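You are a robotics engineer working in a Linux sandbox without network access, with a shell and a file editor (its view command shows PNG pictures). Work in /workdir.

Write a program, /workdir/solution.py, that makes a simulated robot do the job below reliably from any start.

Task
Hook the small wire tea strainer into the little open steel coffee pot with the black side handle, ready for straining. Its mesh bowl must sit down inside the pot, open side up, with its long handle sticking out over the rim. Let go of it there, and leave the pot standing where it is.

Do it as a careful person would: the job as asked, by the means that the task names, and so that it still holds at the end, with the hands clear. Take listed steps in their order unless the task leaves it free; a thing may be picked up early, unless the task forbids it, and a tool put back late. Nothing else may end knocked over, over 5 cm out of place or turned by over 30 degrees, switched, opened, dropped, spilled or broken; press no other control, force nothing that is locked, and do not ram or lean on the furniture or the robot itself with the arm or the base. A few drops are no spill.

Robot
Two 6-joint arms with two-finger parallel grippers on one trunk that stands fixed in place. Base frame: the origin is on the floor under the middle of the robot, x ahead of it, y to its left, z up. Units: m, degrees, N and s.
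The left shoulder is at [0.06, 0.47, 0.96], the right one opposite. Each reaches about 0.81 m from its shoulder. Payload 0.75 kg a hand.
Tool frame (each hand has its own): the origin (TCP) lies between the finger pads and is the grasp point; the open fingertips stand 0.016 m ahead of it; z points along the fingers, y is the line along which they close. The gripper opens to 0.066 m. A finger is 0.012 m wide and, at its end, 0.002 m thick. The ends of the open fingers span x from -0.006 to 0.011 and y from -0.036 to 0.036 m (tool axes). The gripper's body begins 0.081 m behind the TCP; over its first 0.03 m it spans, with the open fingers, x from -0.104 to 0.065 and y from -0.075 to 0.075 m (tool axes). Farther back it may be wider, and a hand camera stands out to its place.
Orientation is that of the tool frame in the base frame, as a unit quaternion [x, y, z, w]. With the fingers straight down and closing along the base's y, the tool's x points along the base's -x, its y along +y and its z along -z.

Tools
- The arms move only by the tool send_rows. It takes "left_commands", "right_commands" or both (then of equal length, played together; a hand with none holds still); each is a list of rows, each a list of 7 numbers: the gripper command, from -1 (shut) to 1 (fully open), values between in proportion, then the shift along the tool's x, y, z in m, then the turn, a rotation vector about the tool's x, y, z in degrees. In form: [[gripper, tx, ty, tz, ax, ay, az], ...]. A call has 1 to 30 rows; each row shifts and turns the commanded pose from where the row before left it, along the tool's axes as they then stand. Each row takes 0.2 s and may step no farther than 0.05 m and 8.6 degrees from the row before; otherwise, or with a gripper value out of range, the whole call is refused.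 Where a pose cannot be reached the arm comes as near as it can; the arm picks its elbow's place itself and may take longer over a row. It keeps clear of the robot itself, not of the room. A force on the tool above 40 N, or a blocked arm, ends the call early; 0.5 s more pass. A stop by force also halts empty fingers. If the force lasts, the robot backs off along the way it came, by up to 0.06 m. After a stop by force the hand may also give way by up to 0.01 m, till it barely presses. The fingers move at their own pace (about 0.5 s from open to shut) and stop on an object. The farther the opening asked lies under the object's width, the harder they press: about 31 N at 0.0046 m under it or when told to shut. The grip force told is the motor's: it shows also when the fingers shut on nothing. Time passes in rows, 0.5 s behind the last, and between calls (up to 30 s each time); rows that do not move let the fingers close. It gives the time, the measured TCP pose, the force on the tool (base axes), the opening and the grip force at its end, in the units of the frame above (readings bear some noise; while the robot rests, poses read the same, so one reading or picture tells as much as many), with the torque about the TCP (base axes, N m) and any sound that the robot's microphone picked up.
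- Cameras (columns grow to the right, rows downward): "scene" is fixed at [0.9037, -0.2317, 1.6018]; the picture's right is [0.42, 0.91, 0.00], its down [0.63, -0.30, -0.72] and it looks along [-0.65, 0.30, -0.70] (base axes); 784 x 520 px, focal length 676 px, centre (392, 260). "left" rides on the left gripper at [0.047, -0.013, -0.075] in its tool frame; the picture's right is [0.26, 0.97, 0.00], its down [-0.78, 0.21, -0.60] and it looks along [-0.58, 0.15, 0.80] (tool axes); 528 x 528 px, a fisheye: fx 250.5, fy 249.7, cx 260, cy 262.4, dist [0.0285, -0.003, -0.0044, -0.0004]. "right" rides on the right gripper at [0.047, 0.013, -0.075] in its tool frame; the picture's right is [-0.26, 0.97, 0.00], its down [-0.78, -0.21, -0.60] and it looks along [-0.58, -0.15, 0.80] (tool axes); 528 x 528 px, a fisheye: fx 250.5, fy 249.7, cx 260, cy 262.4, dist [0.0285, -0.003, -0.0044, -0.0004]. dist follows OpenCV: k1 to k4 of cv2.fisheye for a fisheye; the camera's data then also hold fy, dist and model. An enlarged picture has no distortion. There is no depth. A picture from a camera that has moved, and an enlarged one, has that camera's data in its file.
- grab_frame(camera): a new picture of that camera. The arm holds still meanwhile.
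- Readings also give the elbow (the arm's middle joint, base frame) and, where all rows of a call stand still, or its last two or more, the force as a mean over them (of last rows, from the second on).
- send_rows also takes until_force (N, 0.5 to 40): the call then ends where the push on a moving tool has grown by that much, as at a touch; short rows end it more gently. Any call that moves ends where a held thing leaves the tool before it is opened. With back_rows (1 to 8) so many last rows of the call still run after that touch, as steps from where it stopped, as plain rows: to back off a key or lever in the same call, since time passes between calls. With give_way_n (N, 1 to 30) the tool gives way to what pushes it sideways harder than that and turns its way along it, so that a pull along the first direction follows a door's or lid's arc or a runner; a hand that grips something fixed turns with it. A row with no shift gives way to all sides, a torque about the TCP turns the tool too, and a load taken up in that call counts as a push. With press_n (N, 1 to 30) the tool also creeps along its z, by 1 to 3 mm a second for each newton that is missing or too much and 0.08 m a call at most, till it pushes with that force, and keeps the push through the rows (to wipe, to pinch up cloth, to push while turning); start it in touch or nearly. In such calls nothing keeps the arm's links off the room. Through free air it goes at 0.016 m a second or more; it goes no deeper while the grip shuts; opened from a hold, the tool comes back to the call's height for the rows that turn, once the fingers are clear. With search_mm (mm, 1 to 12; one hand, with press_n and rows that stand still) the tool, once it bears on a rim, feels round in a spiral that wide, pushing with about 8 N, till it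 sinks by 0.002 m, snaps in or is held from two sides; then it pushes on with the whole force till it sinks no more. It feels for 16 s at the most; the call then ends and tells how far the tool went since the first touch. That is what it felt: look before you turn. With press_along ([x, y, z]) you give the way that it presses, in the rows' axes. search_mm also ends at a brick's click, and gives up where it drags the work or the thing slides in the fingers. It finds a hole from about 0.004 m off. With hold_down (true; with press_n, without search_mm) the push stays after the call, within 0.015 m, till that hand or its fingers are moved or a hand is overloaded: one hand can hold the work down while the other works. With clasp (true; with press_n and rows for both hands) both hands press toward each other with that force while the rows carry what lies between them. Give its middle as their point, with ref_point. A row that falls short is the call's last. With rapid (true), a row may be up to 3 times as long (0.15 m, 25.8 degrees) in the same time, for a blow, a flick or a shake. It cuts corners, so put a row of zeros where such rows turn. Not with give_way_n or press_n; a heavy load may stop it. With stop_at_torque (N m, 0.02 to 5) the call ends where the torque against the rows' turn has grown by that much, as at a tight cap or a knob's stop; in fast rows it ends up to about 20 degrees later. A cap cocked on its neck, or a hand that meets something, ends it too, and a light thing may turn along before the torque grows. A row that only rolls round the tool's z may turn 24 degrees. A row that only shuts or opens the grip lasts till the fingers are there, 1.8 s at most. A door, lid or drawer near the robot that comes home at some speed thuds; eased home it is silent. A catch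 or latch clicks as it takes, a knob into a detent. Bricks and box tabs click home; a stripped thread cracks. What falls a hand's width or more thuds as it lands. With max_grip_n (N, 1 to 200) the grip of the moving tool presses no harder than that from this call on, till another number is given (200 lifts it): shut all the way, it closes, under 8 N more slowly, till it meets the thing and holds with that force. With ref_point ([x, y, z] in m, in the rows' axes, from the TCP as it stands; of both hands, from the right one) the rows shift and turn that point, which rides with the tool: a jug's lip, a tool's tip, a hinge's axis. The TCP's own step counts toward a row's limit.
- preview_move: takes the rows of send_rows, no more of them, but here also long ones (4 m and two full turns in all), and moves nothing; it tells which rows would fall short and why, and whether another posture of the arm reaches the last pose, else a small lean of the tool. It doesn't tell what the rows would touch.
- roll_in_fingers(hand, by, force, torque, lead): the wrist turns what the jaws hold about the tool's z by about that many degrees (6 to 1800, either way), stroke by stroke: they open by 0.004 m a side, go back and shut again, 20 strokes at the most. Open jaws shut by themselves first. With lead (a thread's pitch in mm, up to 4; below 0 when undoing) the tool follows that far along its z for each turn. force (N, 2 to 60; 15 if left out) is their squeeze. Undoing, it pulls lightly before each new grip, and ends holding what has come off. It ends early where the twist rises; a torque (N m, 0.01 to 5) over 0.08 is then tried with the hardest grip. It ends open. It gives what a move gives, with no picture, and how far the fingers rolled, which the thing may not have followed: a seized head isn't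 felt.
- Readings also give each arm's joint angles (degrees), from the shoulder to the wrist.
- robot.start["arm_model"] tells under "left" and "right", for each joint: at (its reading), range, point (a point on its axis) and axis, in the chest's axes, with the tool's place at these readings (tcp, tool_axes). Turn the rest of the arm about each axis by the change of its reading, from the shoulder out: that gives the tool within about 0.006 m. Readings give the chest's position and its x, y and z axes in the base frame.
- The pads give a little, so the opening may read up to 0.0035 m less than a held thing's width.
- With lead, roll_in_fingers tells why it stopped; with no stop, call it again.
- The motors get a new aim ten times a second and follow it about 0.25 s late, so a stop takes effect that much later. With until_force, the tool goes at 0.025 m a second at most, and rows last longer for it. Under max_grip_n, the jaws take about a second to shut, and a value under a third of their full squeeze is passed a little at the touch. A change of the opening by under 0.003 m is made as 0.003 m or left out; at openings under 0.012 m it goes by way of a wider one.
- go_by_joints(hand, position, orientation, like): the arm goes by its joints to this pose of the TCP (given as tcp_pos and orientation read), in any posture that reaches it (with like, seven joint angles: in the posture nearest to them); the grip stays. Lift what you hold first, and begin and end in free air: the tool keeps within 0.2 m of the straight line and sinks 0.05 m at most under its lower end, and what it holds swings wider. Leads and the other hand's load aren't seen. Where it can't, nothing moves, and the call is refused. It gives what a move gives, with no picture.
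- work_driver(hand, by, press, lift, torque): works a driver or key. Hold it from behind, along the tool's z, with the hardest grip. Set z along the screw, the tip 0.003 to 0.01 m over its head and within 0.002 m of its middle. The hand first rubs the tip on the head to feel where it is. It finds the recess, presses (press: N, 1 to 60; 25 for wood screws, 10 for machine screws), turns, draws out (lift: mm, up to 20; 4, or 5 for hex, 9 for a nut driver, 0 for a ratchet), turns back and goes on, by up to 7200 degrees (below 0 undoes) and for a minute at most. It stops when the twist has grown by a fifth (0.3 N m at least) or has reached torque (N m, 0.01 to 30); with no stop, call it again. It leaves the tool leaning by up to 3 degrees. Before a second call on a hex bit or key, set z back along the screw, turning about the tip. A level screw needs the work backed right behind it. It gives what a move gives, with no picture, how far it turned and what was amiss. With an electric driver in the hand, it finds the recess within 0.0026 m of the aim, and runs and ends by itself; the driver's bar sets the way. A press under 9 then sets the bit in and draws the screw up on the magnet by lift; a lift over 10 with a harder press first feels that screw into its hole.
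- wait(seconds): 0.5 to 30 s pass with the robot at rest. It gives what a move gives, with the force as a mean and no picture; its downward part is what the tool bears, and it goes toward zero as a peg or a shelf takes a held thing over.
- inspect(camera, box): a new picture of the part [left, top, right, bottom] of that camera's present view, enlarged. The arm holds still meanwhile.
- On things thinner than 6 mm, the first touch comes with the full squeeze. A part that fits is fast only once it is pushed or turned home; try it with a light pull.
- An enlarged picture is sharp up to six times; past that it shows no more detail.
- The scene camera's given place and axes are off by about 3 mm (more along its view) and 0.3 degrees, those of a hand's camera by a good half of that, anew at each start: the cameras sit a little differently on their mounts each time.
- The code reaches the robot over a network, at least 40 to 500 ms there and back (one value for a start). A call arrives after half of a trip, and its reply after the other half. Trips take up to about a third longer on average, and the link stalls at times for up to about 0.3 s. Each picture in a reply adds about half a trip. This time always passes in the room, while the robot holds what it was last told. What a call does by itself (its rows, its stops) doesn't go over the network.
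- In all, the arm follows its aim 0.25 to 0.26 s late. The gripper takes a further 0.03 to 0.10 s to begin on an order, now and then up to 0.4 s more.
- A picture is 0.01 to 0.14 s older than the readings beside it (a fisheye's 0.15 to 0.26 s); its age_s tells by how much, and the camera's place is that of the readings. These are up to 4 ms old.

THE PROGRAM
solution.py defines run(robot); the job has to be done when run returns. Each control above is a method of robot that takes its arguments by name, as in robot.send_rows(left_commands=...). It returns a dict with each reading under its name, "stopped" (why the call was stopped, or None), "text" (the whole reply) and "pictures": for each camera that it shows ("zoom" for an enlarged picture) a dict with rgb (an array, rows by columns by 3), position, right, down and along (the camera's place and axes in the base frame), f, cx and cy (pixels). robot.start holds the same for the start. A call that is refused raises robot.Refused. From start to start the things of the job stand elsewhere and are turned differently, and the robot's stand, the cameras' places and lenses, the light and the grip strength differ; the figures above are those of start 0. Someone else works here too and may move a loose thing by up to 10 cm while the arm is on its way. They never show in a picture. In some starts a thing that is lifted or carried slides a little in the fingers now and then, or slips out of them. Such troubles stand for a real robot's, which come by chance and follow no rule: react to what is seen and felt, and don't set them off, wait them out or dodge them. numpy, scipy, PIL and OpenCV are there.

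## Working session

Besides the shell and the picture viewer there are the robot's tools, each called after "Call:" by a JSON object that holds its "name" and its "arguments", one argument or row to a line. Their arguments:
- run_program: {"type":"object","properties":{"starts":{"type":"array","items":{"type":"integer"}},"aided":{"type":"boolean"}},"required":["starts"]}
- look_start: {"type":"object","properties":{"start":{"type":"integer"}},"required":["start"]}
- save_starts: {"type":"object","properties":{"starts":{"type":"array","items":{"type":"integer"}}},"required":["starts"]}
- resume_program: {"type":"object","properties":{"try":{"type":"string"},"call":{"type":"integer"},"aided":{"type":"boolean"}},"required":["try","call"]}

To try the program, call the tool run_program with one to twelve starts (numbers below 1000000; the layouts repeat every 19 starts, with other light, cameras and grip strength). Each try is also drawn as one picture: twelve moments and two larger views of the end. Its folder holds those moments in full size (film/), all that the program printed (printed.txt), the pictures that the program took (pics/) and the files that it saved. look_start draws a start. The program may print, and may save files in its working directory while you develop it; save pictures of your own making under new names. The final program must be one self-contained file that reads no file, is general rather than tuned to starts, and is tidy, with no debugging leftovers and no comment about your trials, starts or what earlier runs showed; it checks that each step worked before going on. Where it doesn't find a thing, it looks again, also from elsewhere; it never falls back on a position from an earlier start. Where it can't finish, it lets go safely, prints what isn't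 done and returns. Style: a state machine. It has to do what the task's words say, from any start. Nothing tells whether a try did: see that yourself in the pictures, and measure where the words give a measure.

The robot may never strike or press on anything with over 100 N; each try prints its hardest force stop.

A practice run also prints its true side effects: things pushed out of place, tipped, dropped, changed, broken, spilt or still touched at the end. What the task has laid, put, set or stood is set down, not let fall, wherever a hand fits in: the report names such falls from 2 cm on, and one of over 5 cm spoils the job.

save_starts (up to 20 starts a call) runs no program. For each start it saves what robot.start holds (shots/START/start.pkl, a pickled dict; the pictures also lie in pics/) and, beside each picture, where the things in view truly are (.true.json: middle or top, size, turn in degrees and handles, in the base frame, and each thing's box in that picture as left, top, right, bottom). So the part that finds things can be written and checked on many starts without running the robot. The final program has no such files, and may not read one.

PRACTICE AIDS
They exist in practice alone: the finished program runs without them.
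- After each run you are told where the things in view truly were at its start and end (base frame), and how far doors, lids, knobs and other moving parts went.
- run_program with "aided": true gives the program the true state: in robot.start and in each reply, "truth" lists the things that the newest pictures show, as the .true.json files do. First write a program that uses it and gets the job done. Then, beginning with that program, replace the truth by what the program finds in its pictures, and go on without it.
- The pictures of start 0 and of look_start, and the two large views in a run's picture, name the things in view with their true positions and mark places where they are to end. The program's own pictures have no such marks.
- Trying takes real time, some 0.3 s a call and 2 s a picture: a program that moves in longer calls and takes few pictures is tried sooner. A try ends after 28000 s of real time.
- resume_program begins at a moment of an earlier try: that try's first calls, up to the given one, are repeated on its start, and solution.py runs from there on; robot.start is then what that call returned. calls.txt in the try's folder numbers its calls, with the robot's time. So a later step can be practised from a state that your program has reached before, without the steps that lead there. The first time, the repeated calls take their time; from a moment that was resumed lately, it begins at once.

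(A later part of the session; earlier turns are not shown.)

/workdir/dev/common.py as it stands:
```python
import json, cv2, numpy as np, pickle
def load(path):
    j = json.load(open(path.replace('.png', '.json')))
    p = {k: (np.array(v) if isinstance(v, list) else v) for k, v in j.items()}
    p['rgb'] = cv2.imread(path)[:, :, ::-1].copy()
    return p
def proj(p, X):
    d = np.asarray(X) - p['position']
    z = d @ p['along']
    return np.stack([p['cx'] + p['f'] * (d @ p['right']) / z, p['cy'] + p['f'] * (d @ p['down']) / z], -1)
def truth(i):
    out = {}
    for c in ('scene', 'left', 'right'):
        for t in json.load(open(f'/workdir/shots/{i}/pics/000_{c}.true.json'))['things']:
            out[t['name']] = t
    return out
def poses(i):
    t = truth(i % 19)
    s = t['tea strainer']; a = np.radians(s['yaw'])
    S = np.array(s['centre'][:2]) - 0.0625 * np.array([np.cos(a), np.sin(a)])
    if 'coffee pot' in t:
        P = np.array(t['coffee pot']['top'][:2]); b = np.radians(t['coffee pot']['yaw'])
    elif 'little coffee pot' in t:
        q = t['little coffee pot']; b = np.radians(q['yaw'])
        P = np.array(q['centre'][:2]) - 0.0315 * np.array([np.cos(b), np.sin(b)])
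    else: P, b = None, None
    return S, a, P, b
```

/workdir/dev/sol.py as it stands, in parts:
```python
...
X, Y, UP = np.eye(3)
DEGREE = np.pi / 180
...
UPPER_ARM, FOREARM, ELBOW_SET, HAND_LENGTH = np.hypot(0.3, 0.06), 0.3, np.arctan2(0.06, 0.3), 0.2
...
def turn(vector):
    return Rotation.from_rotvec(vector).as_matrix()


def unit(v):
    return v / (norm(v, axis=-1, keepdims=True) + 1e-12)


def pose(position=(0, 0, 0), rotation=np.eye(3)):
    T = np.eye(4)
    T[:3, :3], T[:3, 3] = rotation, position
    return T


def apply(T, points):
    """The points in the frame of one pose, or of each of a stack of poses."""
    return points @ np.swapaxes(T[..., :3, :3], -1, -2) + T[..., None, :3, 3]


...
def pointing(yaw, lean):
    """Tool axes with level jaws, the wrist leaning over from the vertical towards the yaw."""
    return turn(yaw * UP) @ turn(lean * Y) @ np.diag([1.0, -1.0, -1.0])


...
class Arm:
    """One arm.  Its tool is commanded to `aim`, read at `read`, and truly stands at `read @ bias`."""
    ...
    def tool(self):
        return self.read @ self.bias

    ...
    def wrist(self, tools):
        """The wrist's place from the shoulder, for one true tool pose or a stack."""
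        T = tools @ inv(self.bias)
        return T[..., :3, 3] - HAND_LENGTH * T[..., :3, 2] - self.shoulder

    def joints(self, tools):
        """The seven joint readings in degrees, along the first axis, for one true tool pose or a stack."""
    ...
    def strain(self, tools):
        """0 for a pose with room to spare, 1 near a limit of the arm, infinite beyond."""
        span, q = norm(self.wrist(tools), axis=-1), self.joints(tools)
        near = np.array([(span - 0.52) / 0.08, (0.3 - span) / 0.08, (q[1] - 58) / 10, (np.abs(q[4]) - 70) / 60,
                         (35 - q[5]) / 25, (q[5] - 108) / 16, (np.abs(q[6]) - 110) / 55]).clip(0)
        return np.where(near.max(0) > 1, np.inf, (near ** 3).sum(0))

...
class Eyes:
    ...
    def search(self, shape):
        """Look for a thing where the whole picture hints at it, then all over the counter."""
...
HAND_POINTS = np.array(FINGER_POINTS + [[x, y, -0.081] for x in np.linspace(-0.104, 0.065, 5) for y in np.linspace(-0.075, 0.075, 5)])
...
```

```bash
cd /workdir/dev; cat > t6.py <<'EOF'
import json, glob, re, pickle, numpy as np
from sol import *
import common
np.set_printoptions(suppress=True, linewidth=200)
class R: pass
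r = R(); r.start = pickle.load(open('/workdir/shots/0/start.pkl', 'rb')); r.start.setdefault('stopped', None)
arms = [Arm(r, 'left'), Arm(r, 'right')]
eyes = {}
for f in glob.glob('/workdir/runs/*/pics/000_scene.json') + glob.glob('/workdir/shots/*/pics/000_scene.json'):
    eyes[int(re.search(r'(?:start|shots/)(\d+)', f).group(1))] = np.array(json.load(open(f))['position'])
def body(arm, tool):
    q = np.radians(arm.joints(tool)); wrist = arm.shoulder + arm.wrist(tool)
    elbow = arm.shoulder + UPPER_ARM * (turn(-arm.sign * q[0] * UP) @ turn((q[1] + ELBOW_SET) * Y))[:, 2]
    return np.vstack([np.linspace(arm.shoulder, elbow, 6), np.linspace(elbow, wrist, 6), np.linspace(wrist, tool[:3, 3], 5), apply(tool, HAND_POINTS)])
def gap(points, eye, targets):
    return norm(np.cross(points[:, None] - eye, unit(targets - eye)), axis=-1).min()
C = [(0.36, 0.34, 1.23, 128, 50), (0.48, 0.38, 1.2, 108, 50), (0.28, 0.27, 1.23, 145, 50), (0.56, 0.40, 1.16, 115, 55), (0.26, 0.2, 1.12, 150, 55), (0.34, 0.46, 1.14, 125, 60), (0.24, 0.36, 1.3, 140, 45)]
for c in C:
    T = pose(c[:3], pointing(c[3] * DEGREE, c[4] * DEGREE)); print(c, arms[0].joints(T).round(0), arms[0].strain(T).round(2), norm(arms[0].wrist(T)).round(3))
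L = [common.poses(i) for i in range(19)]
G = np.zeros((len(eyes), 19, 2, len(C)))
for e, (n, eye) in enumerate(eyes.items()):
    for l, (S, P) in enumerate(L):
        targets = np.vstack([apply(S, np.array([[0, 0, 0], [0.12, 0, 0]])), apply(P, np.array([[0, 0, 0], [0.09, 0, 0.02], [0, 0, 0.07]]))])
        for a, arm in enumerate(arms):
            for k, c in enumerate(C):
                G[e, l, a, k] = gap(body(arm, pose([c[0], c[1] * arm.sign, c[2]], pointing(c[3] * DEGREE * arm.sign, c[4] * DEGREE))), eye, targets)
for a in range(2):
    print('arm', a, 'share with gap<5cm', (G[:, :, a] < 0.05).mean((0, 1)).round(3))
    for sub in ([0, 1], [0, 2], [0, 1, 2], [0, 2, 3], [0, 3, 4], [0, 2, 5], list(range(len(C)))): print('  best of', sub, (G[:, :, a][..., sub].max(-1) < 0.05).mean().round(3), G[:, :, a][..., sub].max(-1).min().round(3))
EOF
python t6.py
```

```text
(0.36, 0.34, 1.23, 128, 50) [  3. -26.   0.  96.  37.  76. -48.] 0.0 0.449
(0.48, 0.38, 1.2, 108, 50) [ -9.   5.   0.  70.  49.  92. -73.] 0.0 0.527
(0.28, 0.27, 1.23, 145, 50) [ 50. -36.   0. 102. -13.  65.  15.] 0.0 0.425
(0.56, 0.4, 1.16, 115, 55) [-10.  16.   0.  66.  53.  83. -75.] 0.01 0.539
(0.26, 0.2, 1.12, 150, 55) [ 73. -31.   0. 124. -46.  51.  61.] 0.0 0.338
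(0.34, 0.46, 1.14, 125, 60) [-36. -26.   0. 119.  60.  89. -93.] 0.0 0.358
(0.24, 0.36, 1.3, 140, 45) [ 15. -39.   0.  84.  17.  92. -18.] 0.0 0.487Traceback (most recent call last):
  File "/workdir/dev/t6.py", line 23, in <module>
    for l, (S, P) in enumerate(L):
           ^^^^^^
ValueError: too many values to unpack (expected 2)
```

```bash
cd /workdir/dev; grep -A12 "def poses" common.py; sed -i 's/for l, (S, P) in enumerate(L):/for l, (S, P) in enumerate(x[-2:] for x in L):/' t6.py; python t6.py 2>&1 | tail -17
```

```text
def poses(i):
    t = truth(i % 19)
    s = t['tea strainer']; a = np.radians(s['yaw'])
    S = np.array(s['centre'][:2]) - 0.0625 * np.array([np.cos(a), np.sin(a)])
    if 'coffee pot' in t:
        P = np.array(t['coffee pot']['top'][:2]); b = np.radians(t['coffee pot']['yaw'])
    elif 'little coffee pot' in t:
        q = t['little coffee pot']; b = np.radians(q['yaw'])
        P = np.array(q['centre'][:2]) - 0.0315 * np.array([np.cos(b), np.sin(b)])
    else: P, b = None, None
    return S, a, P, b
(0.36, 0.34, 1.23, 128, 50) [  3. -26.   0.  96.  37.  76. -48.] 0.0 0.449
(0.48, 0.38, 1.2, 108, 50) [ -9.   5.   0.  70.  49.  92. -73.] 0.0 0.527
(0.28, 0.27, 1.23, 145, 50) [ 50. -36.   0. 102. -13.  65.  15.] 0.0 0.425
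(0.56, 0.4, 1.16, 115, 55) [-10.  16.   0.  66.  53.  83. -75.] 0.01 0.539
(0.26, 0.2, 1.12, 150, 55) [ 73. -31.   0. 124. -46.  51.  61.] 0.0 0.338
(0.34, 0.46, 1.14, 125, 60) [-36. -26.   0. 119.  60.  89. -93.] 0.0 0.358
(0.24, 0.36, 1.3, 140, 45) [ 15. -39.   0.  84.  17.  92. -18.] 0.0 0.487
Traceback (most recent call last):
  File "/workdir/dev/t6.py", line 24, in <module>
    targets = np.vstack([apply(S, np.array([[0, 0, 0], [0.12, 0, 0]])), apply(P, np.array([[0, 0, 0], [0.09, 0, 0.02], [0, 0, 0.07]]))])
                         ~~~~~^^^^^^^^^^^^^^^^^^^^^^^^^^^^^^^^^^^^^^^^
  File "/workdir/dev/sol.py", line 53, in apply
    return points @ np.swapaxes(T[..., :3, :3], -1, -2) + T[..., None, :3, 3]
                                ~^^^^^^^^^^^^^
IndexError: too many indices for array: array is 1-dimensional, but 2 were indexed
```

```bash
cd /workdir/dev; cat >> common.py <<'EOF'
def matrices(i):
    import sol
    S, a, P, b = poses(i)
    if P is None: P, b = np.array([0.566, -0.144]), np.radians(-99)
    return [sol.pose([*xy, 0], sol.turn(y * sol.UP)) @ sol.STANDING[k] for xy, y, k in ((S, a, sol.STRAINER), (P, b, sol.POT))]
EOF
sed -i 's/common.poses(i)/common.matrices(i)/' t6.py; python t6.py 2>&1 | tail -16
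```

```text
arm 0 share with gap<5cm [0.017 0.025 0.016 0.05  0.017 0.    0.002]
  best of [0, 1] 0.016 0.011
  best of [0, 2] 0.002 0.043
  best of [0, 1, 2] 0.001 0.044
  best of [0, 2, 3] 0.0 0.057
  best of [0, 3, 4] 0.0 0.095
  best of [0, 2, 5] 0.0 0.07
  best of [0, 1, 2, 3, 4, 5, 6] 0.0 0.113
arm 1 share with gap<5cm [0.039 0.128 0.021 0.135 0.008 0.    0.016]
  best of [0, 1] 0.026 0.007
  best of [0, 2] 0.019 0.005
  best of [0, 1, 2] 0.006 0.032
  best of [0, 2, 3] 0.0 0.054
  best of [0, 3, 4] 0.0 0.082
  best of [0, 2, 5] 0.0 0.101
  best of [0, 1, 2, 3, 4, 5, 6] 0.0 0.105
```

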